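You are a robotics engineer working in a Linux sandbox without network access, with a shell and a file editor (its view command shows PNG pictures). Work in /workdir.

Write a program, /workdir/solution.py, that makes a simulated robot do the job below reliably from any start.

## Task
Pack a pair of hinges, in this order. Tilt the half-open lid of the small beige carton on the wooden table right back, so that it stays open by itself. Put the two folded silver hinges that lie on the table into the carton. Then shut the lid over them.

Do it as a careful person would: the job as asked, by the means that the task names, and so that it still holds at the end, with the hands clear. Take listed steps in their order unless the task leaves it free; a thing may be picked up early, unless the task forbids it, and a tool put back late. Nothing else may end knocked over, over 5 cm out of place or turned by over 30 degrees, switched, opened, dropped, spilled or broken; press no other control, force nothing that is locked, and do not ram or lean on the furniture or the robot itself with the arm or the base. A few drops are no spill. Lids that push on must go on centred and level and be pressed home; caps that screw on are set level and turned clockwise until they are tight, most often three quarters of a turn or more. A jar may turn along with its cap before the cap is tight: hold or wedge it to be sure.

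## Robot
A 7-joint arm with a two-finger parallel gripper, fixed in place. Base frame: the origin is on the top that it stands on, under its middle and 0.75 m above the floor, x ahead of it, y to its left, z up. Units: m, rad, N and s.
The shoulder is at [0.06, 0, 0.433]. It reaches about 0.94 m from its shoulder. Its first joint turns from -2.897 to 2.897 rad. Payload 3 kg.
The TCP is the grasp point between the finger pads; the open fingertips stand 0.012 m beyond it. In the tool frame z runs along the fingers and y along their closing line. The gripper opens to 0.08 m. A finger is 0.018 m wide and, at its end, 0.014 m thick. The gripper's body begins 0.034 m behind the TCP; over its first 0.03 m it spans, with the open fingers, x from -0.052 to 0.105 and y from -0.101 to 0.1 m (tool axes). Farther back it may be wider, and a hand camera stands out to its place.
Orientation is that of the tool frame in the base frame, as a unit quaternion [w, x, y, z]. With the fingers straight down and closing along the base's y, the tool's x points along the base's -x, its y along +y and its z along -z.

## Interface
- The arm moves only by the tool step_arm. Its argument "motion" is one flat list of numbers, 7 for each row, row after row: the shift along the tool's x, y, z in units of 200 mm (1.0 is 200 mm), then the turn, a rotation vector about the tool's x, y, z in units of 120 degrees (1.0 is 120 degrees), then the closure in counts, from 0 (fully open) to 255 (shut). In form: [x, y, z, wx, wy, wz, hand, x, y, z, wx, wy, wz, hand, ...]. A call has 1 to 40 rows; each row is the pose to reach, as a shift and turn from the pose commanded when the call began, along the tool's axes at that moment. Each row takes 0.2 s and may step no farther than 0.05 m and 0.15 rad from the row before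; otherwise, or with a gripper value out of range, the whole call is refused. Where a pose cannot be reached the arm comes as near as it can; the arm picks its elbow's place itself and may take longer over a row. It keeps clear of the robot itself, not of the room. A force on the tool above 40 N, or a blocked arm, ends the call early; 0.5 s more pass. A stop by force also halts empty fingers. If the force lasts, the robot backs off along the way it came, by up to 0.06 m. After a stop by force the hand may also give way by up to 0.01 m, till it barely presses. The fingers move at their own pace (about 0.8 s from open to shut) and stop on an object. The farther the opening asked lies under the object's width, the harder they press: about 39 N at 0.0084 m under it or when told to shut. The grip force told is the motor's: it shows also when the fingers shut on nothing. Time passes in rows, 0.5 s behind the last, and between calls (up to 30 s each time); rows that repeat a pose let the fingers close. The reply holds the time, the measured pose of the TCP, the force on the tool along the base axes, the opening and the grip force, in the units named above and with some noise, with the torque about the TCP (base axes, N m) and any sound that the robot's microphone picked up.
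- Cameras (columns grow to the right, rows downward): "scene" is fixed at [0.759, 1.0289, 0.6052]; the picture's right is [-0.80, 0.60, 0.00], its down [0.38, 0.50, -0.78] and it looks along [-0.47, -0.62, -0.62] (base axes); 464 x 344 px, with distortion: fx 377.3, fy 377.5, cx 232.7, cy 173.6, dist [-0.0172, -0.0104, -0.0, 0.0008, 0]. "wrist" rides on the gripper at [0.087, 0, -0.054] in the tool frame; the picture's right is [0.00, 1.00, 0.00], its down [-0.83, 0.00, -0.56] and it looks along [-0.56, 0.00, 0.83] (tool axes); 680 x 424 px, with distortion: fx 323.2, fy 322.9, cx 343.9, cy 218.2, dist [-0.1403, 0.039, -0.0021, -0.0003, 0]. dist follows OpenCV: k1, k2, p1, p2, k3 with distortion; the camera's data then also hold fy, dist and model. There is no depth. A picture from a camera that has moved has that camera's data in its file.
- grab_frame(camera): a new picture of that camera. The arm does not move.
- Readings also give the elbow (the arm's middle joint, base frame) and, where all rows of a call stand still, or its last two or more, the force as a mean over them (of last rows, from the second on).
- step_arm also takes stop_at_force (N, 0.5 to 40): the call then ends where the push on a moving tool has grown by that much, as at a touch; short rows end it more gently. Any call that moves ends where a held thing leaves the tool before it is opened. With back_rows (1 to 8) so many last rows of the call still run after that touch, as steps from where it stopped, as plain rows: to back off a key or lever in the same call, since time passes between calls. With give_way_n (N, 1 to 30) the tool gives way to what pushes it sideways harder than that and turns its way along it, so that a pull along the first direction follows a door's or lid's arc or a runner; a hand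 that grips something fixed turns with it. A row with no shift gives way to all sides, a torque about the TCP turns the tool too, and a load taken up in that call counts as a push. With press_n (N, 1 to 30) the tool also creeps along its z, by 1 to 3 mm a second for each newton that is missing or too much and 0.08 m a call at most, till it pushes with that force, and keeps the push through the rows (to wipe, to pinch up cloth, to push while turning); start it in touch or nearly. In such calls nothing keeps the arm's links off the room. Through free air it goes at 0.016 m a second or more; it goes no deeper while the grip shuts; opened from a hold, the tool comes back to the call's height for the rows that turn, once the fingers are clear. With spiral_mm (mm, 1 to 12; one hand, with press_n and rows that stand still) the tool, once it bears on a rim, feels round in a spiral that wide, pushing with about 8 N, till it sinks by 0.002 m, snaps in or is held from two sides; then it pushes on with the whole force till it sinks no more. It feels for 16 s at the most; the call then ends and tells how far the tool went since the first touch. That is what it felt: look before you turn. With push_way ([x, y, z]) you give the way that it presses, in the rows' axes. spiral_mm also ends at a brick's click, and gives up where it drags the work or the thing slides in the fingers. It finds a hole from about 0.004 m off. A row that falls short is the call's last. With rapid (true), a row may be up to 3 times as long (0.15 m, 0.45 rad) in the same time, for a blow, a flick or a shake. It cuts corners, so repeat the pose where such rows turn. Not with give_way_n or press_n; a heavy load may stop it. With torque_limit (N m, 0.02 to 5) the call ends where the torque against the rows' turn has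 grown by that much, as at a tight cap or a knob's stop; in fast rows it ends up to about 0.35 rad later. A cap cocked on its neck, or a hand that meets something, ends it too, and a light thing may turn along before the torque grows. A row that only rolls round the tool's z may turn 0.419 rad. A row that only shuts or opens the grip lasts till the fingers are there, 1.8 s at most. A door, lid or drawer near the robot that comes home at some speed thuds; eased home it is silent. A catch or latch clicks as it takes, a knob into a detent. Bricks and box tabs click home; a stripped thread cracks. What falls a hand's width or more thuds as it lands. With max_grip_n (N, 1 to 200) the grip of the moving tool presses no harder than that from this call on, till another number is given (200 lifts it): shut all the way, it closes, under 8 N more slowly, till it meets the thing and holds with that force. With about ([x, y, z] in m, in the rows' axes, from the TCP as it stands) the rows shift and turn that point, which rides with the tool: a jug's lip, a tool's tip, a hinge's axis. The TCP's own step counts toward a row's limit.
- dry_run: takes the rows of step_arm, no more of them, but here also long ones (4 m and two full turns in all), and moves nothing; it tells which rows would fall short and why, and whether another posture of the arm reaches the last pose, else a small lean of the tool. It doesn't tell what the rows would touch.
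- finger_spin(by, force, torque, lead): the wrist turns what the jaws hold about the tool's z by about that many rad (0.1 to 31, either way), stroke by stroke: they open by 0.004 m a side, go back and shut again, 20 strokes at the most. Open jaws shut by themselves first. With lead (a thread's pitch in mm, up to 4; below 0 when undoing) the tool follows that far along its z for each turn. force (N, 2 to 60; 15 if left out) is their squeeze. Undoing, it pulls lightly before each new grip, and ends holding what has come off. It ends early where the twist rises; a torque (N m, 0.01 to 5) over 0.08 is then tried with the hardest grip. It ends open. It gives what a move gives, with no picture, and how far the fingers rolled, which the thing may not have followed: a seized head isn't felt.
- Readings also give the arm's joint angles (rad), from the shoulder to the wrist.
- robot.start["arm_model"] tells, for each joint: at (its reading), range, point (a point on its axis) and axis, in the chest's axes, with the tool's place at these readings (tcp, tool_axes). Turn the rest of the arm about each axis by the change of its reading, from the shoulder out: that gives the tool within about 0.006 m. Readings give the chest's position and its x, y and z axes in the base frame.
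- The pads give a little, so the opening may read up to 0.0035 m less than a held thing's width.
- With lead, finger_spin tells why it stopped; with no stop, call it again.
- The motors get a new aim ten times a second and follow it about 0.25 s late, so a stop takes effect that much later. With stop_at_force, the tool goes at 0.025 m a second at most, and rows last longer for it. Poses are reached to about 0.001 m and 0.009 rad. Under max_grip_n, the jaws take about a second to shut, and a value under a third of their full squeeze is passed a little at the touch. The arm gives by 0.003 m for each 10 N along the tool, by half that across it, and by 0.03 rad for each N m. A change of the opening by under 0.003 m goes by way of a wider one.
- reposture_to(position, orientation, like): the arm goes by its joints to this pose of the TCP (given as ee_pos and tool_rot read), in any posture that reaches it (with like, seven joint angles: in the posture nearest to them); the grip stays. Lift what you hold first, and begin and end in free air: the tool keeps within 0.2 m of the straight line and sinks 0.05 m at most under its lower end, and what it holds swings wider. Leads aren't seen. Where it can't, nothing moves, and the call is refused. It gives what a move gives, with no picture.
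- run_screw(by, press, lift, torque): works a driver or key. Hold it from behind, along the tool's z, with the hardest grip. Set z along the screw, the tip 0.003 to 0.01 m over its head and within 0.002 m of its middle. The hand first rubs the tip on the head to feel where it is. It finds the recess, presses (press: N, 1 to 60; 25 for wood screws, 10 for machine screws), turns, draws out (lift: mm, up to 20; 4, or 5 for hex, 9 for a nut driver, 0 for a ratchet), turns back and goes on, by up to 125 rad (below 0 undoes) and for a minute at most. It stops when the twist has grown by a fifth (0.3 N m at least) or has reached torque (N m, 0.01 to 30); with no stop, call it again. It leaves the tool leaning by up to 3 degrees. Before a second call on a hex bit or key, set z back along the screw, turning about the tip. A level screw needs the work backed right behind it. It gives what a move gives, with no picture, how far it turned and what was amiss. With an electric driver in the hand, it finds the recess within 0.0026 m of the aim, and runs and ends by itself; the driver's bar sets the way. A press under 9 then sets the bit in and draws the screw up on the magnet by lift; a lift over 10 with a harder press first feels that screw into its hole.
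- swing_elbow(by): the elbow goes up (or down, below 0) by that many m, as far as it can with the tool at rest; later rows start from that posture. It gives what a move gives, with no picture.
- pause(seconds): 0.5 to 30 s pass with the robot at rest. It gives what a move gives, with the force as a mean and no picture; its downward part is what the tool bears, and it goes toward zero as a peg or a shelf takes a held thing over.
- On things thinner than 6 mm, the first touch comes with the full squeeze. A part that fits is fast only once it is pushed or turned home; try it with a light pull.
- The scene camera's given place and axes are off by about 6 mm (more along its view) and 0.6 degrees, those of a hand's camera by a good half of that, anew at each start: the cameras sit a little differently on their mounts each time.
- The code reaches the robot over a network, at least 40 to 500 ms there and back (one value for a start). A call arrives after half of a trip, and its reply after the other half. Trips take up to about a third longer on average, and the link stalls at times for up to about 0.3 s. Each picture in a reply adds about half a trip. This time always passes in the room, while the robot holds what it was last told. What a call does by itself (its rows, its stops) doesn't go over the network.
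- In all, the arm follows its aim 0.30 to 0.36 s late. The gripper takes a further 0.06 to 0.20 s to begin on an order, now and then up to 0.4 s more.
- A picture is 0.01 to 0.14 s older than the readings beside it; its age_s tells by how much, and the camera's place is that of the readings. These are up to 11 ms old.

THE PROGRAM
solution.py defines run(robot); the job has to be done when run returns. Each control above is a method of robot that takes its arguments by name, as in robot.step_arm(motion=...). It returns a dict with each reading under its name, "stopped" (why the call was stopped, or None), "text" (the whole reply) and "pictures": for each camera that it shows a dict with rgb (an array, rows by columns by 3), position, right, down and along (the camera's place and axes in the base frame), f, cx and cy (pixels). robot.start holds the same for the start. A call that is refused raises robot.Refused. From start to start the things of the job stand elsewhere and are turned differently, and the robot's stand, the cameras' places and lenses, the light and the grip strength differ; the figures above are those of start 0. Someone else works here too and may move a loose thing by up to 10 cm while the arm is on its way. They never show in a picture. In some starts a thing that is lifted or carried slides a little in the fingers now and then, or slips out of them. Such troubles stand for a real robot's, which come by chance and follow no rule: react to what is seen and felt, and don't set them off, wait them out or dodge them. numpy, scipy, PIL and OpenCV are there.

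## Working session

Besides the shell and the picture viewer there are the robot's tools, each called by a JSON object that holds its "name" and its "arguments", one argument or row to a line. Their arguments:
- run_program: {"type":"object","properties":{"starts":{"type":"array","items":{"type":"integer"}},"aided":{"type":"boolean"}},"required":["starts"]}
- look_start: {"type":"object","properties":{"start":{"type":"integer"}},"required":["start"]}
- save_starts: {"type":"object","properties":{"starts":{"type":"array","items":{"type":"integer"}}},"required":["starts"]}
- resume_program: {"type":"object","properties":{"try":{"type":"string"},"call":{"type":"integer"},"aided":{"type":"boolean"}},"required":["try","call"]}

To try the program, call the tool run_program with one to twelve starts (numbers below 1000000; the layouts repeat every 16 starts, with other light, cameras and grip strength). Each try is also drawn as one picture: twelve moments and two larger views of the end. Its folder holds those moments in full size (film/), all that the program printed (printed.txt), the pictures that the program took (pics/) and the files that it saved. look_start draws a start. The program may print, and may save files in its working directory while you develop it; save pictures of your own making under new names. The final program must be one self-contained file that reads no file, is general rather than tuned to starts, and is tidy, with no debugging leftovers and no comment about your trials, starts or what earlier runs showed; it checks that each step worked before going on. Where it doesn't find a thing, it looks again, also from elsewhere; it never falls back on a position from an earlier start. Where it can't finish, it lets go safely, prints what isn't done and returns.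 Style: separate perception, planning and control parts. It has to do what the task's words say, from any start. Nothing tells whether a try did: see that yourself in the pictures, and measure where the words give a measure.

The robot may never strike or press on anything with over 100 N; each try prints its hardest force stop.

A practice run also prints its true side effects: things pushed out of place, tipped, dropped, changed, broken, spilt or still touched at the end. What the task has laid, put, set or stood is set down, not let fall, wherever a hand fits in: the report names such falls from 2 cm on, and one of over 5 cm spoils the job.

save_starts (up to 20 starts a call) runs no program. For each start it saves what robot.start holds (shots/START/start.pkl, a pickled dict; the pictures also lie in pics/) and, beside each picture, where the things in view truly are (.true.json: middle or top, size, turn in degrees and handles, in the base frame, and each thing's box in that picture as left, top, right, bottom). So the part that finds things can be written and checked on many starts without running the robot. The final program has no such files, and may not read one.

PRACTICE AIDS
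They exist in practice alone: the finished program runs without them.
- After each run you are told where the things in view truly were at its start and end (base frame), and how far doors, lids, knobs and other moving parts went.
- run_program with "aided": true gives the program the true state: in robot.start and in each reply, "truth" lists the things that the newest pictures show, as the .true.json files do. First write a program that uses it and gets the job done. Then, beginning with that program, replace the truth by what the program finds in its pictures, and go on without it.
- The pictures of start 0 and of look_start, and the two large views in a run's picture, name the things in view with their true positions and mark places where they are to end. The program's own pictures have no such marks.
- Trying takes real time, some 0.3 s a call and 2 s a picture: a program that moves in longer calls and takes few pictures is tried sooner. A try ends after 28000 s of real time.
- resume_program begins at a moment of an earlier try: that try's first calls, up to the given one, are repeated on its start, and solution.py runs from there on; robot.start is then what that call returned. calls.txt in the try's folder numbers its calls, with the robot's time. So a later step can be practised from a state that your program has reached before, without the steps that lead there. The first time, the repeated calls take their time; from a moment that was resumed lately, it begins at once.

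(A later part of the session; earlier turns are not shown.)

```bash
cd /workdir; mkdir -p dev; cat > dev/summ.py <<'E'
import json,pickle,numpy as np
from PIL import Image, ImageDraw
for i in range(16):
    d=pickle.load(open(f'shots/{i}/start.pkl','rb'))
    th={}
    for c in ['scene','wrist']:
        for t in json.load(open(f'shots/{i}/pics/000_{c}.true.json'))['things']:
            th[(t['name'],tuple(t.get('centre',t.get('top'))))]=t
    lid=[t for t in th.values() if t['name']=='carton lid']
    hs=[t for t in th.values() if t['name']=='butt hinge']
    ca=[t for t in th.values() if t['name']=='hinge carton' and 'top' in t]
    print(i,'ee',d['ee_pos'],'cam',d['pictures']['scene']['position'],'C',ca[0]['top'],ca[0]['yaw'],ca[0]['size'],'lid',lid[0]['now'] if lid else None, lid[0]['axis'],'H',[(h['centre'][:2],h['yaw'],h['size']) for h in hs], d['pictures']['scene']['rgb'].shape,d['pictures']['wrist']['rgb'].shape, d['pictures']['wrist']['f'])
for c in ['scene','wrist']:
  for part in range(2):
    ims=[Image.fromarray(pickle.load(open(f'shots/{i}/start.pkl','rb'))['pictures'][c]['rgb']) for i in range(part*8,part*8+8)]
    w,h=ims[0].size
    nc=4 if c=='scene' else 3
    M=Image.new('RGB',(w*nc,h*(-(-8//nc))))
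    for k,im in enumerate(ims):
        ImageDraw.Draw(im).text((5,5),str(part*8+k),fill=(255,255,0))
        M.paste(im,((k%nc)*w,(k//nc)*h))
    M.save(f'dev/m_{c}{part}.png')
E
python3 dev/summ.py
```

```text
0 ee [0.1144, 0.5042, 0.323] cam [0.759  1.0289 0.6052] C [0.424, 0.354, 0.001] -135.0 [0.091, 0.031] lid 65.0 [0.71, 0.71, 0.0] H [([0.605, 0.628], -40.0, [0.022, 0.075, 0.005]), ([0.376, 0.435], -101.0, [0.022, 0.075, 0.005])] (344, 464, 3) (424, 680, 3) 323.2
1 ee [0.4768, 0.2694, 0.3114] cam [0.334  0.9691 0.553 ] C [0.389, 0.318, 0.001] -135.0 [0.091, 0.031] lid 65.0 [0.71, 0.71, 0.0] H [([0.561, 0.489], 66.0, [0.022, 0.075, 0.005]), ([0.27, 0.301], 125.0, [0.022, 0.075, 0.005])] (344, 464, 3) (424, 680, 3) 323.2
2 ee [0.181, 0.3958, 0.2612] cam [0.861  0.2768 0.7683] C [0.495, 0.424, 0.001] -135.0 [0.091, 0.031] lid 65.0 [0.71, 0.71, 0.0] H [([0.545, 0.572], 128.0, [0.022, 0.075, 0.005]), ([0.262, 0.278], 22.0, [0.022, 0.075, 0.005])] (344, 464, 3) (424, 680, 3) 323.2
3 ee [0.2801, 0.4132, 0.2894] cam [ 0.7217 -0.1254  0.5888] C [0.424, 0.354, 0.001] -135.0 [0.091, 0.031] lid 65.0 [0.71, 0.71, 0.0] H [([0.609, 0.51], -57.0, [0.022, 0.075, 0.005]), ([0.353, 0.452], 149.0, [0.022, 0.075, 0.005])] (344, 464, 3) (424, 680, 3) 323.2
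4 ee [0.4817, 0.057, 0.2716] cam [-0.1954  0.3834  0.7018] C [0.424, 0.354, 0.001] -135.0 [0.091, 0.031] lid 65.0 [0.71, 0.71, 0.0] H [([0.506, 0.396], -115.0, [0.022, 0.075, 0.005]), ([0.28, 0.111], 45.0, [0.022, 0.075, 0.005])] (344, 464, 3) (424, 680, 3) 323.2
5 ee [0.4835, -0.0392, 0.2606] cam [0.321  0.8564 0.5965] C [0.424, 0.354, 0.001] -135.0 [0.091, 0.031] lid 65.0 [0.71, 0.71, 0.0] H [([0.476, 0.49], -125.0, [0.022, 0.075, 0.005]), ([0.488, 0.308], -37.0, [0.022, 0.075, 0.005])] (344, 464, 3) (424, 680, 3) 323.2
6 ee [0.091, 0.4085, 0.2529] cam [0.6677 0.8486 0.7884] C [0.389, 0.318, 0.001] -135.0 [0.091, 0.031] lid 65.0 [0.71, 0.71, 0.0] H [([0.542, 0.662], 131.0, [0.022, 0.075, 0.005]), ([0.336, 0.259], 52.0, [0.022, 0.075, 0.005])] (344, 464, 3) (424, 680, 3) 323.2
7 ee [0.1471, 0.5339, 0.2995] cam [0.3762 0.7735 0.7317] C [0.424, 0.354, 0.001] -135.0 [0.091, 0.031] lid 65.0 [0.71, 0.71, 0.0] H [([0.364, 0.392], 32.0, [0.022, 0.075, 0.005]), ([0.191, 0.277], 35.0, [0.022, 0.075, 0.005])] (344, 464, 3) (424, 680, 3) 323.2
8 ee [0.2896, 0.3459, 0.3143] cam [0.0826 0.9627 0.7143] C [0.46, 0.389, 0.001] -135.0 [0.091, 0.031] lid 65.0 [0.71, 0.71, 0.0] H [([0.588, 0.647], 132.0, [0.022, 0.075, 0.005]), ([0.293, 0.221], 99.0, [0.022, 0.075, 0.005])] (344, 464, 3) (424, 680, 3) 323.2
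9 ee [0.5157, 0.2179, 0.3217] cam [0.0039 0.7425 0.7943] C [0.566, 0.495, 0.001] -135.0 [0.091, 0.031] lid 65.0 [0.71, 0.71, 0.0] H [([0.65, 0.57], 72.0, [0.022, 0.075, 0.005]), ([0.224, 0.311], 56.0, [0.022, 0.075, 0.005])] (344, 464, 3) (424, 680, 3) 323.2
10 ee [0.1469, 0.4624, 0.2597] cam [0.6527 0.9283 0.8805] C [0.389, 0.318, 0.001] -135.0 [0.091, 0.031] lid 65.0 [0.71, 0.71, 0.0] H [([0.3, 0.428], -57.0, [0.022, 0.075, 0.005]), ([0.28, 0.264], 37.0, [0.022, 0.075, 0.005])] (344, 464, 3) (424, 680, 3) 323.2
11 ee [0.4428, 0.3037, 0.3279] cam [0.7828 1.1778 0.854 ] C [0.424, 0.354, 0.001] -135.0 [0.091, 0.031] lid 65.0 [0.71, 0.71, 0.0] H [([0.657, 0.472], -47.0, [0.022, 0.075, 0.005]), ([0.371, 0.418], 177.0, [0.022, 0.075, 0.005])] (344, 464, 3) (424, 680, 3) 323.2
12 ee [0.2819, -0.2984, 0.2418] cam [0.7556 0.494  0.6235] C [0.55, -0.05, 0.001] 180.0 [0.091, 0.031] lid 65.0 [1.0, 0.0, 0.0] H [([0.742, -0.14], 163.0, [0.022, 0.075, 0.005]), ([0.3, 0.01], 134.0, [0.022, 0.075, 0.005])] (344, 464, 3) (424, 680, 3) 323.2
13 ee [0.5191, -0.0076, 0.3451] cam [0.865  0.8059 0.6224] C [0.424, 0.354, 0.001] -135.0 [0.091, 0.031] lid 65.0 [0.71, 0.71, 0.0] H [([0.602, 0.493], -2.0, [0.022, 0.075, 0.005]), ([0.375, 0.407], 109.0, [0.022, 0.075, 0.005])] (344, 464, 3) (424, 680, 3) 323.2
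14 ee [0.4105, -0.0008, 0.2803] cam [-0.2755  0.331   0.6484] C [0.389, 0.318, 0.001] -135.0 [0.091, 0.031] lid 65.0 [0.71, 0.71, 0.0] H [([0.474, 0.501], 9.0, [0.022, 0.075, 0.005]), ([0.335, 0.179], -145.0, [0.022, 0.075, 0.005])] (344, 464, 3) (424, 680, 3) 323.2
15 ee [0.5152, 0.1168, 0.3118] cam [1.1738 0.141  0.6017] C [0.55, -0.05, 0.001] 180.0 [0.091, 0.031] lid 65.0 [1.0, 0.0, 0.0] H [([0.809, 0.026], 161.0, [0.022, 0.075, 0.005]), ([0.272, -0.017], 76.0, [0.022, 0.075, 0.005])] (344, 464, 3) (424, 680, 3) 323.2
```

View /workdir/dev/m_scene0.png

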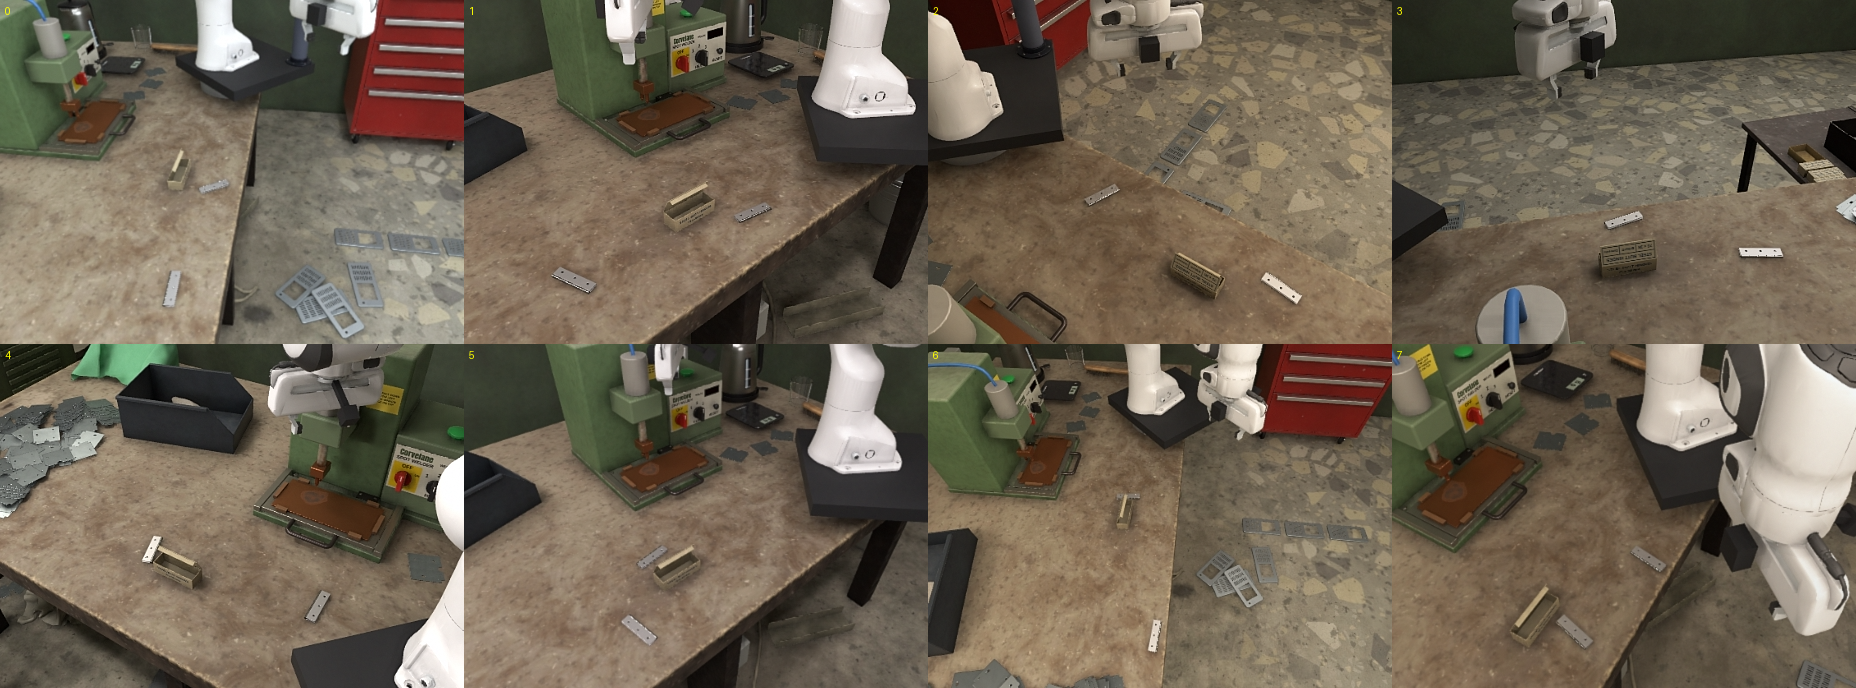

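View /workdir/dev/m_scene1.png

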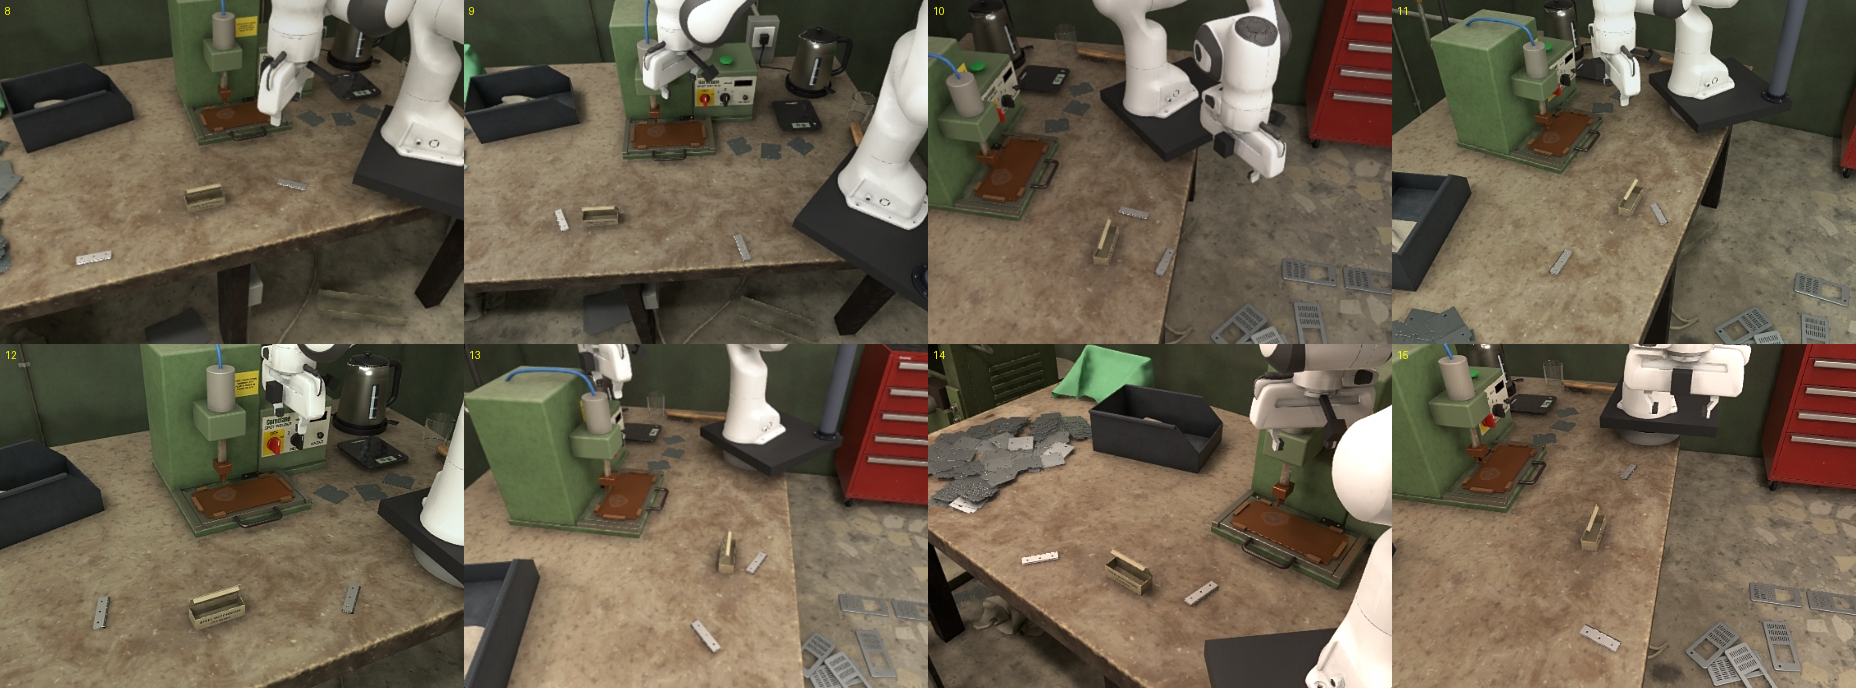

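View /workdir/dev/m_wrist0.png

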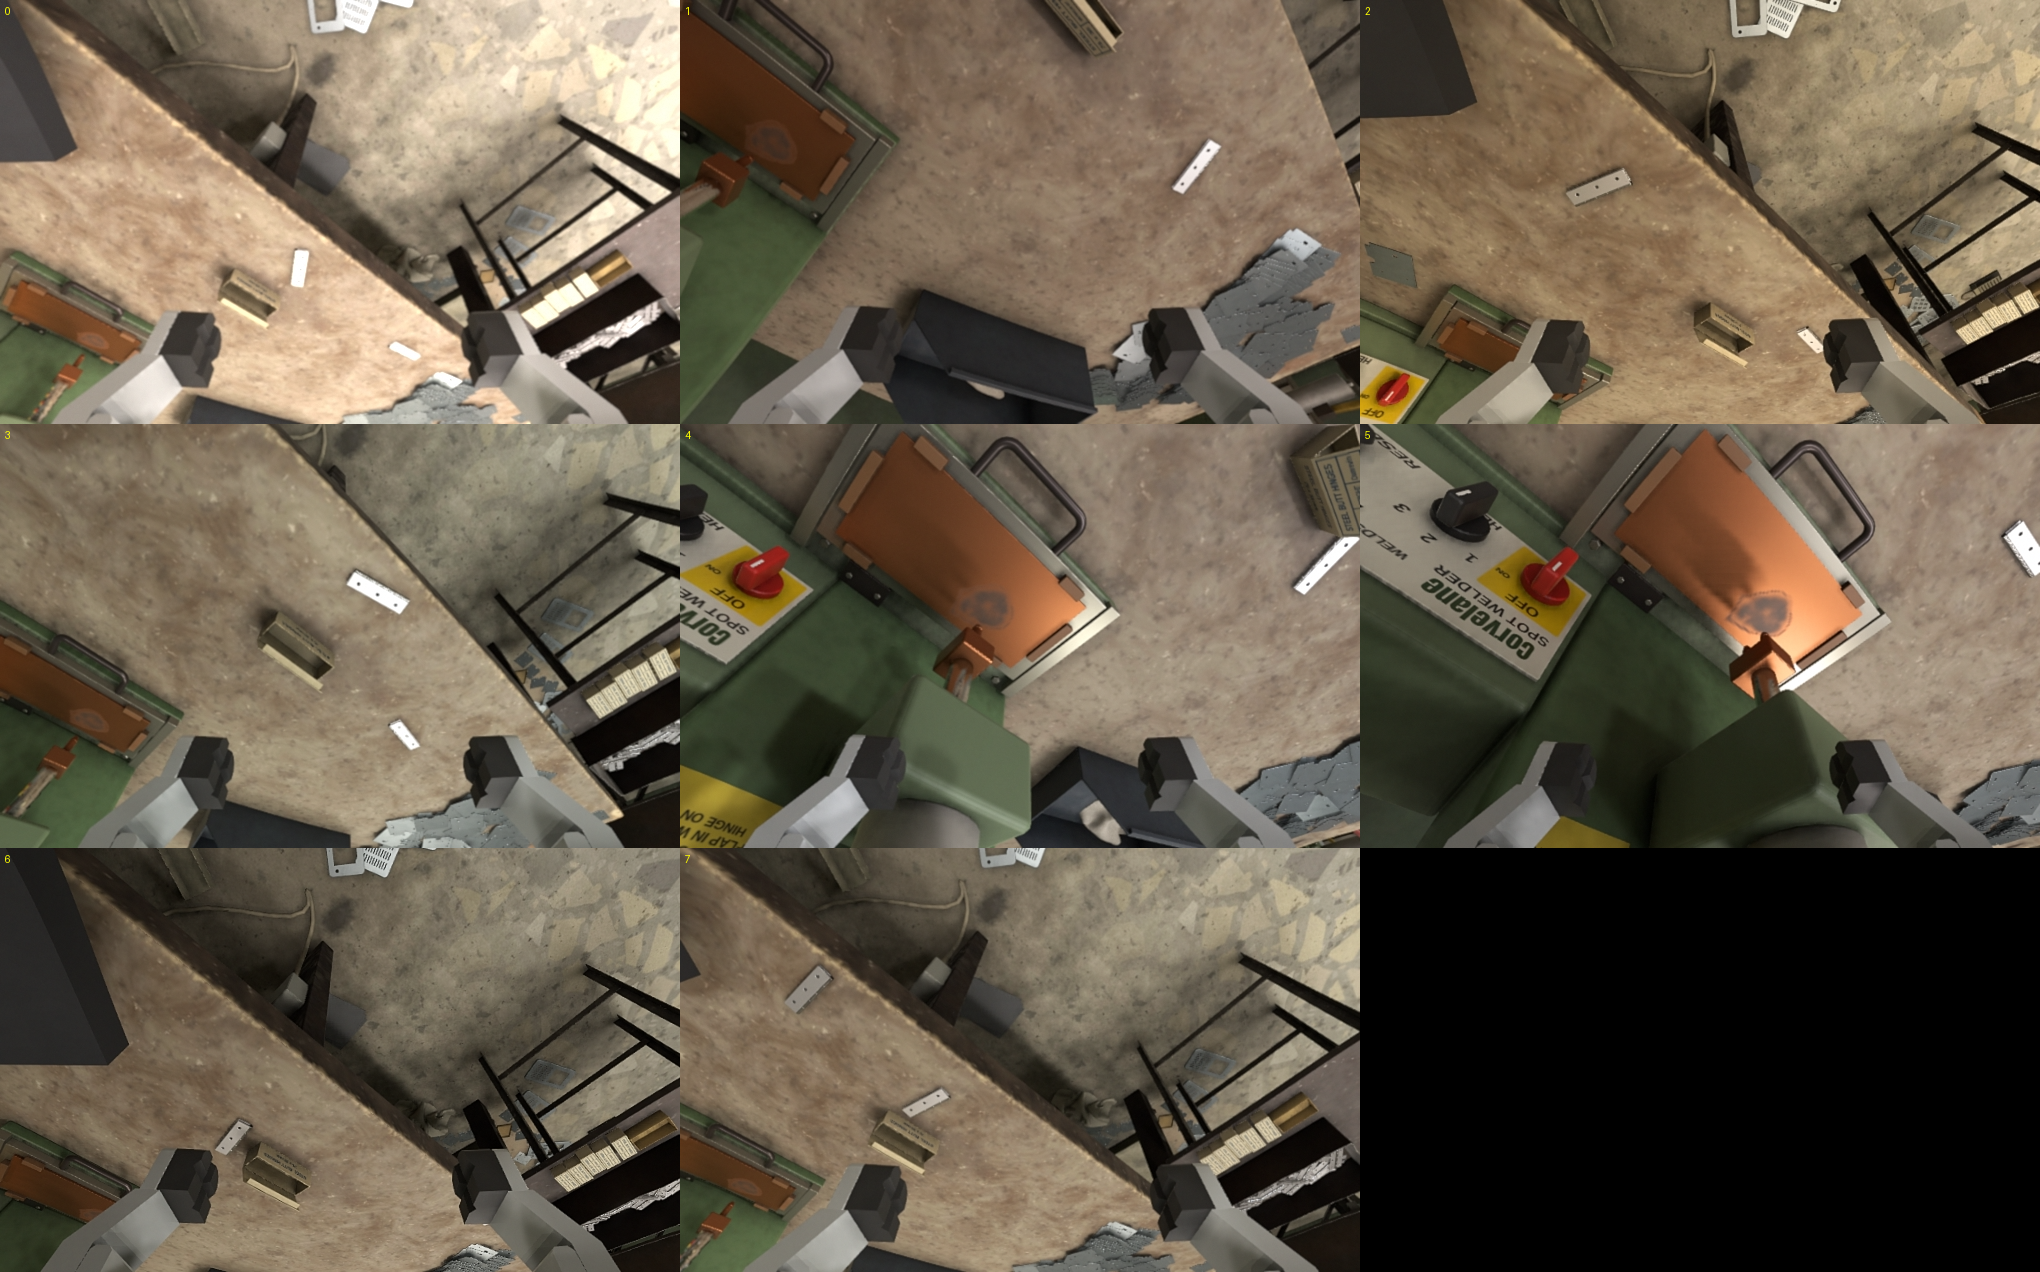

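```bash
cd /workdir; cat > dev/lib0.py <<'E'
import numpy as np, cv2, pickle, json
from scipy.spatial.transform import Rotation as Rot
def unit(v):
    v=np.asarray(v,float); return v/np.linalg.norm(v)
def down_frame(xdir, tilt=0.0):
    x=unit([xdir[0],xdir[1],0]); z=np.array([0,0,-1.]); y=np.cross(z,x)
    R=np.column_stack([x,y,z])
    return R@Rot.from_rotvec([0,tilt,0]).as_matrix()
def counts(w): return float(np.clip(255*(1-w/0.08),0,255))
class Arm:
    def __init__(s,robot):
        s.r=robot; s.last=robot.start; s.hand=0.; s.log=[]
    @property
    def p(s): return np.array(s.last['ee_pos'])
    @property
    def R(s):
        w,x,y,z=s.last['tool_rot']; return Rot.from_quat([x,y,z,w]).as_matrix()
    def path(s,poses,step=0.04,turn=0.13,hand=None,hold=0,**kw):
        if hand is not None: s.hand=hand
        pts=[];p0,R0=s.p,s.R
        for p,R in poses:
            p=np.asarray(p,float)
            rv=Rot.from_matrix(R0.T@R).as_rotvec()
            n=max(1,int(np.ceil(max(np.linalg.norm(p-p0)/step,np.linalg.norm(rv)/turn))))
            for k in range(1,n+1):
                pts.append((p0+(p-p0)*k/n,R0@Rot.from_rotvec(rv*k/n).as_matrix()))
            p0,R0=p,R
        pts+=[pts[-1]]*hold
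        while pts:
            part,pts=pts[:40],pts[40:]
            P,Q=s.p,s.R; rows=[]
            for p,R in part:
                rows+=list(Q.T@(p-P)/0.2)+list(Rot.from_matrix(Q.T@R).as_rotvec()/np.radians(120))+[s.hand]
            s.last=s.r.step_arm(motion=[float(v) for v in rows],**kw)
            if s.last['stopped']: print('STOP',s.last['stopped']); break
        return s.last
    def go(s,p,R=None,**kw): return s.path([(p,s.R if R is None else R)],**kw)
    def snap(s,cam='wrist'):
        d=s.r.grab_frame(camera=cam); s.log.append(d); return d
    def save(s): pickle.dump(s.log,open('log.pkl','wb'))
def things(d,name): return [t for t in (d['truth']['things'] if isinstance(d['truth'],dict) else d['truth']) if t['name']==name]
E
cat > dev/e1.py <<'E'
def run(robot):
    a=Arm(robot)
    print(robot.start['truth'])
    C=np.array([0.424,0.354,0.0]); u=unit([1,1,0]); v=unit([-1,1,0])
    r=a.go(a.p+[0,0,0.02]); print(r.keys(), r['text'])
    def view(tgt,xd,h,tilt=0):
        R=down_frame(xd,tilt)
        al=R@np.array([-0.5637,0,0.826]); 
        cam=np.array(tgt)-al*h
        p=cam-R@np.array([0.087,0,-0.054])
        a.path([(np.array([*a.p[:2],max(a.p[2],0.16)]),a.R),(np.array([*p[:2],max(p[2],0.16)]),R),(p,R)],hold=1)
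        d=a.snap(); print(p,a.p,a.last['joint angles'], d.keys())
    view(C+[0,0,0.02],-u,0.2)
    view(C+[0,0,0.02],v,0.2)
    view(C+[0,0,0.02],-u,0.16,0.3)
    view(C+[0,0,0.02],-v,0.2)
    view([0.605,0.628,0],-u,0.13)
    view([0.605,0.628,0],-v,0.13)
    a.snap('scene')
    a.save()
E
cat dev/lib0.py dev/e1.py > solution.py
```

```text
(no output)
```

{"name": "run_program", "arguments": {
  "starts": [0],
  "aided": true
}}

```text
start 0: the program ran to its end; ended at 25 s after 14 calls; force stops 0; side effects: none; picture: runs/002_start0/film.png
truly, at the start (base frame, m): carton lid middle [0.431, 0.347, 0.045], turned to 65.0 degrees (shut 0.0, open 150.0); butt hinge middle [0.605, 0.628, 0.003], turned -40.0 degrees; hinge carton top [0.424, 0.354, 0.001], turned -135.0 degrees; butt hinge middle [0.376, 0.435, 0.003], turned -101.0 degrees; hinge leaf middle [0.377, 0.437, 0.005], turned to 180.0 degrees (shut 180.0, open 0.0)
truly, at the end (base frame, m): butt hinge middle [0.605, 0.628, 0.003], turned -40.0 degrees; hinge leaf middle [0.604, 0.63, 0.005], turned to 180.0 degrees (shut 180.0, open 0.0); steel flap blank middle [0.736, 0.729, 0.006], turned -116.0 degrees; steel flap blank middle [0.75, 0.722, 0.008], turned -107.0 degrees; steel flap blank middle [0.766, 0.716, 0.013], turned -123.0 degrees; steel flap blank middle [0.783, 0.704, 0.011], turned -102.0 degrees; steel flap blank middle [0.791, 0.709, 0.012], turned -101.0 degrees; steel flap blank middle [0.799, 0.697, 0.011], turned -107.0 degrees; steel flap blank middle [0.814, 0.704, 0.011], turned -107.0 degrees; steel flap blank middle [0.822, 0.699, 0.011], turned -114.0 degrees; steel flap blank middle [0.84, 0.68, 0.012], turned 127.0 degrees; steel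 flap blank middle [0.781, 0.783, 0.006], turned -112.0 degrees; steel flap blank middle [0.781, 0.784, 0.005], turned -121.0 degrees; steel flap blank middle [0.801, 0.763, 0.006], turned -129.0 degrees; steel flap blank middle [0.8, 0.768, 0.005], turned -121.0 degrees; steel flap blank middle [0.795, 0.778, 0.006], turned -129.0 degrees
truly, parts that move: carton lid turns from 0 (shut) to 150 (open) degrees: 65 at the start, 65 to 65 on the way, 65 at the end; hinge leaf turns from 180 (shut) to 0 (open) degrees: 180 at the start, 180 to 180 on the way, 180 at the end; hinge leaf turns from 180 (shut) to 0 (open) degrees: 180 at the start, 180 to 180 on the way, 180 at the end; welding shuttle slides from 0 (shut) to 105 (open) mm: 0 at the start, 0 to 0 on the way, 0 at the end; twin electrodes slides from 0 (shut) to 31 (open) mm: -0 at the start, -0 to -0 on the way, -0 at the end; hinge leaf turns from 180 (shut) to 0 (open) degrees: 180 at the start, 180 to 180 on the way, 180 at the end
[{'name': 'carton lid', 'centre': [0.431, 0.347, 0.045], 'handles': [[0.426, 0.351, 0.059]], 'moves': 'turns', 'axis': [0.71, 0.71, 0.0], 'pivot': [0.436, 0.341, 0.027], 'now': 65.0, 'shut_open': [0.0, 150.0]}, {'name': 'butt hinge', 'centre': [0.605, 0.628, 0.003], 'size': [0.022, 0.075, 0.005], 'yaw': -40.0, 'tilt': 0, 'foot_top_z': [0.0, 0.005]}, {'name': 'hinge carton', 'top': [0.424, 0.354, 0.001], 'size': [0.091, 0.031], 'yaw': -135.0}, {'name': 'butt hinge', 'centre': [0.376, 0.435, 0.003], 'size': [0.022, 0.075, 0.005], 'yaw': -101.0, 'tilt': 0, 'foot_top_z': [0.0, 0.005]}, {'name': 'hinge leaf', 'centre': [0.377, 0.437, 0.005], 'moves': 'turns', 'axis': [-0.98, 0.19, 0.0], 'pivot': [0.375, 0.427, 0.003], 'now': 180.0, 'shut_open': [180.0, 0.0]}]
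dict_keys(['stopped', 'text', 'time', 'ee_pos', 'tool_rot', 'contact_force', 'torque', 'gripper_width', 'gripper_force', 'joint angles', 'elbow', "joints allow a turn about the tool's z of", 'chest position', 'chest axes', 'truth', 'pictures']) time: 1.1
ee_pos: [0.1146, 0.5037, 0.3425]
tool_rot: [0.0, 0.0, 1.0, 0.0]
contact_force: [-0.8, -0.4, -0.4]
torque: [0.0, -0.02, -0.01]
gripper_width: 0.0799
gripper_force: 0.1
joint angles: [1.454, -0.005, 0.009, 2.323, 0.0, 0.826, 1.463]
elbow: [0.0717, 0.0832, 0.75]
joints allow a turn about the tool's z of: [0.524, -5.061]
chest position: [0.0002, -0.0001, 0.433]
chest axes: [[1.0, 0.0, 0.0], [0.0, 1.0, 0.0], [0.0, 0.0, 1.0]]
[0.40579907 0.33579907 0.1312    ] [0.4047 0.3365 0.1316] [0.915, 0.44, -0.113, 2.421, 0.178, 0.29, -0.145] dict_keys(['stopped', 'text', 'taken', 'truth', 'pictures'])
[0.40579907 0.37220093 0.1312    ] [0.407  0.372  0.1307] [1.258, 0.525, -0.368, 2.313, 0.517, 0.375, 1.236] dict_keys(['stopped', 'text', 'taken', 'truth', 'pictures'])
[0.43817638 0.36817638 0.0956124 ] [0.4385 0.3691 0.0957] [0.935, 0.688, -0.157, 2.0, 0.148, 0.773, -0.112] dict_keys(['stopped', 'text', 'taken', 'truth', 'pictures'])
[0.44220093 0.33579907 0.1312    ] [0.4424 0.3358 0.1324] [0.632, 0.478, 0.073, 2.334, -0.12, 0.332, -1.541] dict_keys(['stopped', 'text', 'taken', 'truth', 'pictures'])
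[0.6147008 0.6377008 0.05338  ] [0.5938 0.6012 0.1605] [0.887, 1.367, -0.133, 0.546, 0.141, 1.232, -0.154] dict_keys(['stopped', 'text', 'taken', 'truth', 'pictures'])
[0.5952992 0.6377008 0.05338  ] [0.5934 0.6029 0.161 ] [0.878, 1.426, -0.126, 0.433, 0.133, 1.285, -0.267] dict_keys(['stopped', 'text', 'taken', 'truth', 'pictures'])
```

```bash
cd /workdir; ls -R runs/002_start0; cat runs/002_start0/calls.txt | cut -c1-200; tail -8 runs/002_start0/printed.txt | cut -c1-200
cat > dev/mont.py <<'E'
import sys
from PIL import Image, ImageDraw
out=sys.argv[1]; nc=int(sys.argv[2]); sc=float(sys.argv[3]); fs=sys.argv[4:]
ims=[Image.open(f).convert('RGB') for f in fs]
ims=[im.resize((int(im.width*sc),int(im.height*sc)),Image.LANCZOS) if sc!=1 else im for im in ims]
w=max(i.width for i in ims);h=max(i.height for i in ims)
M=Image.new('RGB',(w*nc,h*(-(-len(ims)//nc))))
for k,im in enumerate(ims):
    ImageDraw.Draw(im).text((4,4),fs[k][-28:],fill=(255,255,0)); M.paste(im,((k%nc)*w,(k//nc)*h))
M.save(out)
E
python3 dev/mont.py dev/m.png 2 1 $(ls runs/002_start0/pics/*wrist.png | tail -6)
```

```text
runs/002_start0:
calls.txt
film
film.png
log.pkl
pics
printed.txt
solution.py

runs/002_start0/film:
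00_0s.png
01_0s.png
02_9s.png
03_9s.png
04_18s.png
05_18s.png
06_24s.png
07_24s.png
08_24s.png
09_24s.png
10_25s.png
11_25s.png

runs/002_start0/pics:
000_scene.json
000_scene.png
000_wrist.json
000_wrist.png
003_wrist.json
003_wrist.png
006_wrist.json
006_wrist.png
008_wrist.json
008_wrist.png
011_wrist.json
011_wrist.png
013_wrist.json
013_wrist.png
016_wrist.json
016_wrist.png
017_scene.json
017_scene.png
1 1.1 s step_arm
2 4.5 s step_arm
3 4.8 s grab_frame
4 8.9 s step_arm
5 9.2 s grab_frame
6 13.6 s step_arm
7 13.8 s grab_frame
8 18.2 s step_arm
9 18.4 s grab_frame
10 22.1 s step_arm
11 22.3 s grab_frame
12 23.9 s step_arm
13 24.1 s grab_frame
14 24.5 s grab_frame
chest position: [0.0002, -0.0001, 0.433]
chest axes: [[1.0, 0.0, 0.0], [0.0, 1.0, 0.0], [0.0, 0.0, 1.0]]
[0.40579907 0.33579907 0.1312    ] [0.4047 0.3365 0.1316] [0.915, 0.44, -0.113, 2.421, 0.178, 0.29, -0.145] dict_keys(['stopped', 'text', 'taken', 'truth', 'pictures'])
[0.40579907 0.37220093 0.1312    ] [0.407  0.372  0.1307] [1.258, 0.525, -0.368, 2.313, 0.517, 0.375, 1.236] dict_keys(['stopped', 'text', 'taken', 'truth', 'pictures'])
[0.43817638 0.36817638 0.0956124 ] [0.4385 0.3691 0.0957] [0.935, 0.688, -0.157, 2.0, 0.148, 0.773, -0.112] dict_keys(['stopped', 'text', 'taken', 'truth', 'pictures'])
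[0.44220093 0.33579907 0.1312    ] [0.4424 0.3358 0.1324] [0.632, 0.478, 0.073, 2.334, -0.12, 0.332, -1.541] dict_keys(['stopped', 'text', 'taken', 'truth', 'pictures'])
[0.6147008 0.6377008 0.05338  ] [0.5938 0.6012 0.1605] [0.887, 1.367, -0.133, 0.546, 0.141, 1.232, -0.154] dict_keys(['stopped', 'text', 'taken', 'truth', 'pictures'])
[0.5952992 0.6377008 0.05338  ] [0.5934 0.6029 0.161 ] [0.878, 1.426, -0.126, 0.433, 0.133, 1.285, -0.267] dict_keys(['stopped', 'text', 'taken', 'truth', 'pictures'])
```

View /workdir/dev/m.png

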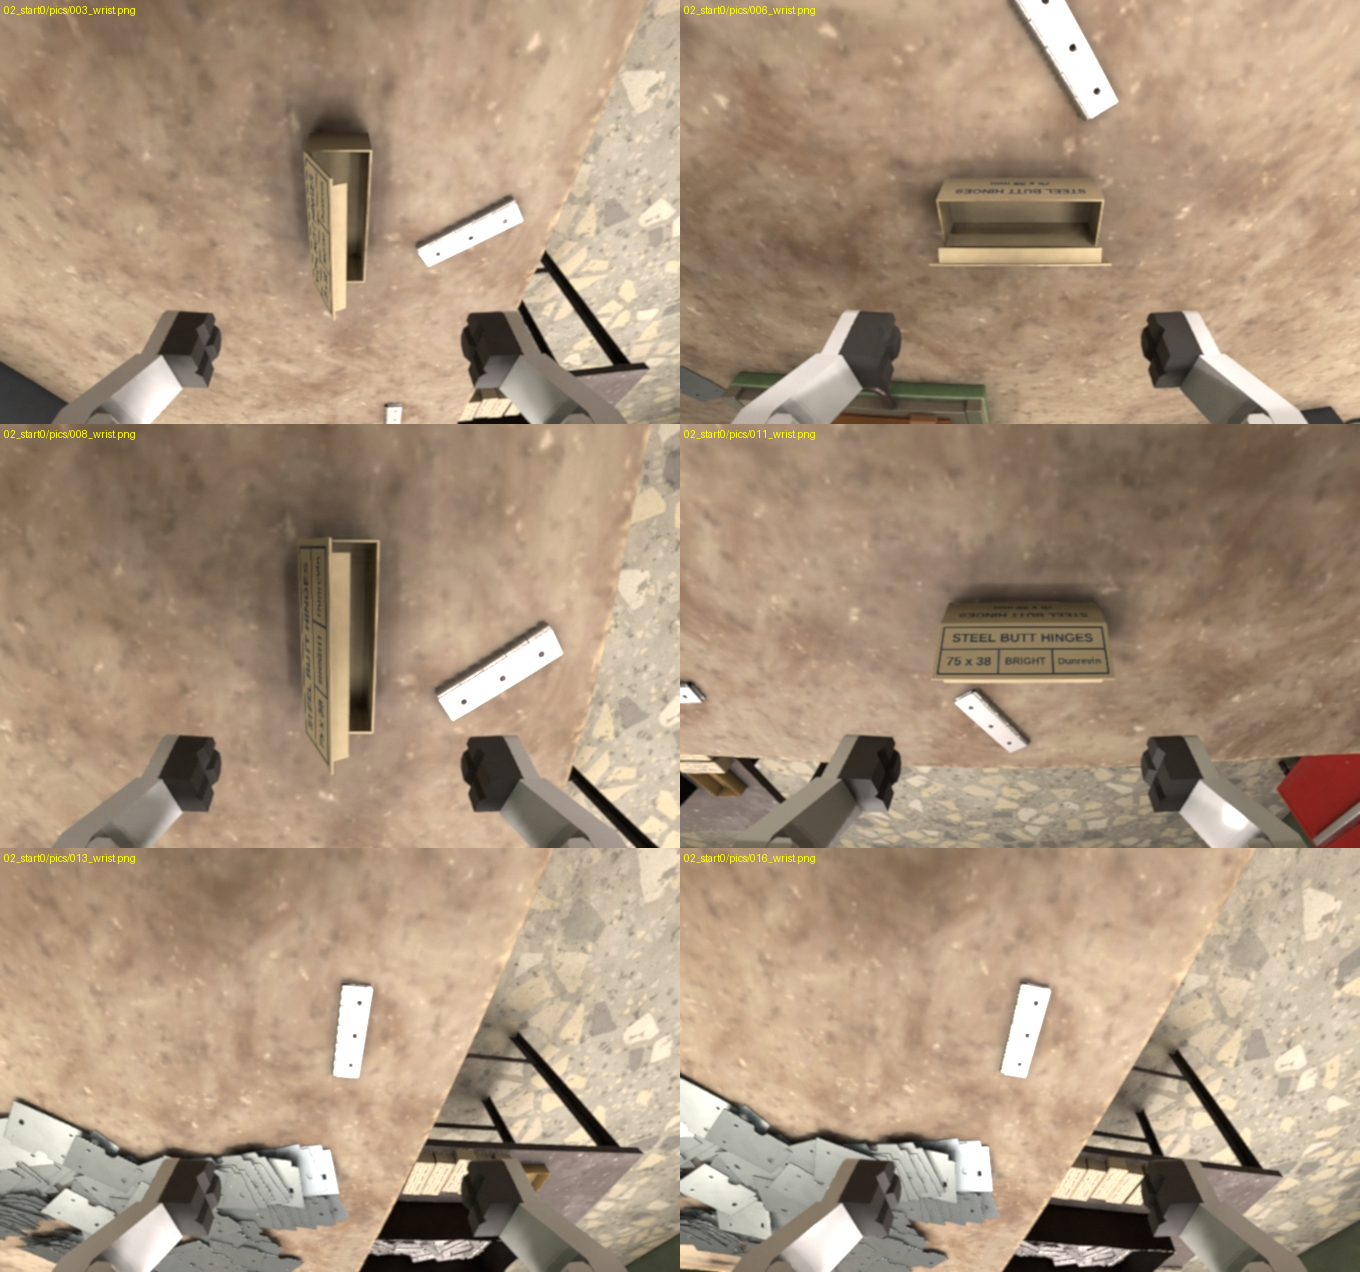

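```bash
cd /workdir; cat > dev/e2.py <<'E'
def run(robot):
    a=Arm(robot)
    C=np.array([0.424,0.354,0.0]); u=unit([1,1,0]); v=unit([-1,1,0]); Z=np.array([0,0,1.])
    def rep(tag):
        d=a.last
        l=things(d,'carton lid'); c=things(d,'hinge carton')
        q=a.p-C
        print(tag,'v,z %.4f %.4f'%(q@v,q[2]),'F',d['contact_force'],'lid',[(x['now'],x['pivot']) for x in l],[(x.get('top'),x['yaw']) for x in c if 'top' in x], 'snd' , [l for l in d['text'].split('\n') if 'sound' in l or 'hear' in l])
    R=down_frame(v)
    a.path([(C+v*0.03+Z*0.15,R)],hand=255,hold=1); a.go(C+v*0.03+Z*0.15,R); a.snap()
    a.go(C+v*0.022+Z*0.053,R,hold=1); rep('down'); a.snap()
    for vv in np.arange(0.018,-0.031,-0.004):
        a.go(C+v*vv+Z*0.053,R,hold=1); rep('push')
    a.snap(); a.snap('scene')
    for vv in np.arange(-0.026,0.0,0.006):
        a.go(C+v*vv+Z*0.053,R,hold=1); rep('back')
    a.go(C+Z*0.12,R,hold=1); rep('up'); a.snap()
    a.last=robot.pause(seconds=10); a.snap(); rep('wait')
    # close
    a.go(C-v*0.065+Z*0.12,R); a.go(C-v*0.065+Z*0.045,R,hold=1); rep('behind')
    for vv in np.arange(-0.06,0.01,0.005):
        a.go(C+v*vv+Z*0.045,R,hold=1); rep('close')
    a.snap(); a.go(C+Z*0.12,R,hold=1); rep('up'); a.snap()
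    a.save()
E
cat dev/lib0.py dev/e2.py > solution.py
```

```text
(no output)
```

{"name": "run_program", "arguments": {
  "starts": [0],
  "aided": true
}}

```text
start 0: the program ran to its end; ended at 66 s after 48 calls; force stops 0; side effects: none; picture: runs/003_start0/film.png
truly, at the start (base frame, m): carton lid middle [0.431, 0.347, 0.045], turned to 65.0 degrees (shut 0.0, open 150.0); butt hinge middle [0.605, 0.628, 0.003], turned -40.0 degrees; hinge carton top [0.424, 0.354, 0.001], turned -135.0 degrees; butt hinge middle [0.376, 0.435, 0.003], turned -101.0 degrees; hinge leaf middle [0.377, 0.437, 0.005], turned to 180.0 degrees (shut 180.0, open 0.0)
truly, at the end (base frame, m): carton lid middle [0.409, 0.369, 0.037], turned to 29.7 degrees (shut 0.0, open 150.0); butt hinge middle [0.605, 0.628, 0.003], turned -40.0 degrees; hinge carton top [0.409, 0.369, 0.001], turned -135.0 degrees; butt hinge middle [0.376, 0.435, 0.003], turned -101.0 degrees; hinge carton middle [0.409, 0.369, 0.014], turned -135.0 degrees; hinge leaf middle [0.377, 0.437, 0.005], turned to 180.0 degrees (shut 180.0, open 0.0); hinge leaf middle [0.604, 0.63, 0.005], turned to 180.0 degrees (shut 180.0, open 0.0); welding shuttle middle [0.507, 0.002, 0.028], slid to 0.0 (shut 0.0, open 0.105); twin electrodes middle [0.561, 0.005, 0.135], slid to -0.0 (shut 0.0, open 0.031)
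truly, parts that move: carton lid turns from 0 (shut) to 150 (open) degrees: 65 at the start, 29.7 to 65.8 on the way, 29.7 at the end; hinge leaf turns from 180 (shut) to 0 (open) degrees: 180 at the start, 180 to 180 on the way, 180 at the end; hinge leaf turns from 180 (shut) to 0 (open) degrees: 180 at the start, 180 to 180 on the way, 180 at the end; hinge leaf turns from 180 (shut) to 0 (open) degrees: 180 at the start, 180 to 180 on the way, 180 at the end; twin electrodes slides from 0 (shut) to 31 (open) mm: -0 at the start, -0 to -0 on the way, -0 at the end; welding shuttle slides from 0 (shut) to 105 (open) mm: 0 at the start, 0 to 0 on the way, 0 at the end
0.3, 0.0] lid [(65.3, [0.445, 0.333, 0.024])] [([0.426, 0.352, 0.009], -135.0)] snd []
back v,z -0.0072 0.0522 F [0.0, 0.3, -0.6] lid [(64.5, [0.443, 0.335, 0.025])] [([0.425, 0.353, 0.007], -135.0)] snd []
back v,z -0.0018 0.0534 F [-0.5, 0.6, -0.6] lid [(64.5, [0.442, 0.336, 0.026])] [([0.425, 0.353, 0.005], -135.0)] snd []
up v,z -0.0011 0.1194 F [0.4, 0.4, -0.4] lid [(65.8, [0.436, 0.342, 0.027])] [([0.424, 0.354, 0.001], -135.0)] snd []
wait v,z -0.0010 0.1193 F [0.4, 0.0, -0.3] lid [(65.8, [0.436, 0.342, 0.027])] [([0.424, 0.354, 0.001], -135.0)] snd []
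behind v,z -0.0631 0.0430 F [0.4, 0.0, -0.4] lid [(65.8, [0.436, 0.342, 0.027])] [([0.424, 0.354, 0.001], -135.0)] snd []
close v,z -0.0609 0.0453 F [1.1, 0.0, 0.3] lid [(65.8, [0.436, 0.342, 0.027])] [([0.424, 0.354, 0.001], -135.0)] snd []
close v,z -0.0564 0.0449 F [-1.0, 0.2, -0.4] lid [(65.8, [0.436, 0.342, 0.027])] [([0.424, 0.354, 0.001], -135.0)] snd []
close v,z -0.0496 0.0449 F [0.1, 0.7, -0.1] lid [(65.8, [0.436, 0.342, 0.027])] [([0.424, 0.354, 0.001], -135.0)] snd []
close v,z -0.0444 0.0451 F [-0.2, 0.1, 0.6] lid [(65.8, [0.436, 0.342, 0.027])] [([0.424, 0.354, 0.001], -135.0)] snd []
close v,z -0.0405 0.0450 F [-0.4, 0.3, 0.1] lid [(65.8, [0.436, 0.342, 0.027])] [([0.424, 0.354, 0.001], -135.0)] snd []
close v,z -0.0357 0.0451 F [1.2, 0.4, 0.2] lid [(65.8, [0.436, 0.342, 0.027])] [([0.424, 0.354, 0.001], -135.0)] snd []
close v,z -0.0297 0.0451 F [0.4, 0.9, 0.0] lid [(65.8, [0.436, 0.342, 0.027])] [([0.424, 0.354, 0.001], -135.0)] snd []
close v,z -0.0256 0.0449 F [-0.4, -0.1, 0.2] lid [(65.8, [0.436, 0.342, 0.027])] [([0.424, 0.354, 0.001], -135.0)] snd []
close v,z -0.0199 0.0450 F [-0.1, -0.3, -0.6] lid [(63.0, [0.433, 0.345, 0.027])] [([0.421, 0.357, 0.001], -135.0)] snd []
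close v,z -0.0145 0.0449 F [0.4, -0.5, 0.5] lid [(54.9, [0.43, 0.348, 0.027])] [([0.418, 0.361, 0.001], -135.0)] snd []
close v,z -0.0101 0.0450 F [-0.2, 0.0, -0.1] lid [(49.6, [0.427, 0.351, 0.027])] [([0.415, 0.363, 0.001], -135.0)] snd []
close v,z -0.0049 0.0447 F [0.0, -0.6, -0.3] lid [(44.7, [0.424, 0.354, 0.027])] [([0.412, 0.366, 0.001], -135.0)] snd []
close v,z 0.0003 0.0447 F [1.1, 0.2, 0.5] lid [(33.4, [0.422, 0.356, 0.027])] [([0.41, 0.368, 0.001], -135.0)] snd []
close v,z 0.0045 0.0456 F [0.0, -0.8, -0.1] lid [(29.7, [0.421, 0.357, 0.027])] [([0.409, 0.369, 0.001], -135.0)] snd []
up v,z -0.0011 0.1191 F [0.2, -0.1, -0.5] lid [(29.7, [0.421, 0.357, 0.027])] [([0.409, 0.369, 0.001], -135.0)] snd []
```

```bash
cd /workdir; head -20 runs/003_start0/printed.txt | cut -c1-200;  python3 dev/mont.py dev/m.png 2 1 $(ls runs/003_start0/pics/*wrist.png | sed -n '3,4p;7,8p')
```

```text
down v,z 0.0206 0.0509 F [0.1, -0.8, -0.5] lid [(65.0, [0.436, 0.341, 0.027])] [([0.424, 0.354, 0.001], -135.0)] snd []
push v,z 0.0173 0.0542 F [-0.2, 0.5, -0.6] lid [(65.0, [0.436, 0.341, 0.027])] [([0.424, 0.354, 0.001], -135.0)] snd []
push v,z 0.0144 0.0527 F [-0.6, 0.0, 0.2] lid [(65.0, [0.436, 0.341, 0.027])] [([0.424, 0.354, 0.001], -135.0)] snd []
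push v,z 0.0107 0.0527 F [0.3, 0.2, 0.3] lid [(65.0, [0.437, 0.341, 0.027])] [([0.424, 0.354, 0.002], -135.0)] snd []
push v,z 0.0059 0.0529 F [-0.5, -1.2, 0.8] lid [(65.0, [0.439, 0.339, 0.027])] [([0.424, 0.353, 0.003], -135.0)] snd []
push v,z 0.0022 0.0530 F [-0.4, -0.5, 0.4] lid [(65.0, [0.44, 0.338, 0.027])] [([0.425, 0.353, 0.004], -135.0)] snd []
push v,z -0.0015 0.0540 F [-0.2, -0.1, 0.2] lid [(65.1, [0.441, 0.337, 0.026])] [([0.425, 0.353, 0.005], -135.0)] snd []
push v,z -0.0059 0.0528 F [-0.5, 0.6, -0.9] lid [(65.1, [0.443, 0.335, 0.026])] [([0.425, 0.353, 0.006], -135.0)] snd []
push v,z -0.0100 0.0537 F [-0.1, -0.7, 0.7] lid [(65.1, [0.444, 0.334, 0.025])] [([0.426, 0.352, 0.008], -135.0)] snd []
push v,z -0.0145 0.0522 F [0.0, 0.3, 0.4] lid [(65.1, [0.445, 0.333, 0.024])] [([0.426, 0.352, 0.009], -135.0)] snd []
push v,z -0.0170 0.0534 F [0.6, 0.3, -1.0] lid [(65.1, [0.446, 0.332, 0.023])] [([0.426, 0.352, 0.009], -135.0)] snd []
push v,z -0.0225 0.0524 F [0.0, -0.4, 0.1] lid [(65.1, [0.448, 0.33, 0.022])] [([0.427, 0.351, 0.011], -135.0)] snd []
push v,z -0.0255 0.0521 F [0.4, 0.2, -0.5] lid [(65.1, [0.448, 0.329, 0.021])] [([0.427, 0.35, 0.012], -135.0)] snd []
push v,z -0.0306 0.0534 F [0.2, 0.1, -0.4] lid [(65.2, [0.452, 0.325, 0.015])] [([0.43, 0.348, 0.015], -135.0)] snd []
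back v,z -0.0262 0.0534 F [-0.9, -0.8, 0.3] lid [(65.2, [0.451, 0.327, 0.017])] [([0.429, 0.349, 0.014], -135.0)] snd []
back v,z -0.0200 0.0533 F [0.0, -0.1, 0.7] lid [(65.3, [0.447, 0.331, 0.023])] [([0.427, 0.351, 0.01], -135.0)] snd []
back v,z -0.0143 0.0532 F [-0.8, 0.3, 0.0] lid [(65.3, [0.445, 0.333, 0.024])] [([0.426, 0.352, 0.009], -135.0)] snd []
back v,z -0.0072 0.0522 F [0.0, 0.3, -0.6] lid [(64.5, [0.443, 0.335, 0.025])] [([0.425, 0.353, 0.007], -135.0)] snd []
back v,z -0.0018 0.0534 F [-0.5, 0.6, -0.6] lid [(64.5, [0.442, 0.336, 0.026])] [([0.425, 0.353, 0.005], -135.0)] snd []
up v,z -0.0011 0.1194 F [0.4, 0.4, -0.4] lid [(65.8, [0.436, 0.342, 0.027])] [([0.424, 0.354, 0.001], -135.0)] snd []
```

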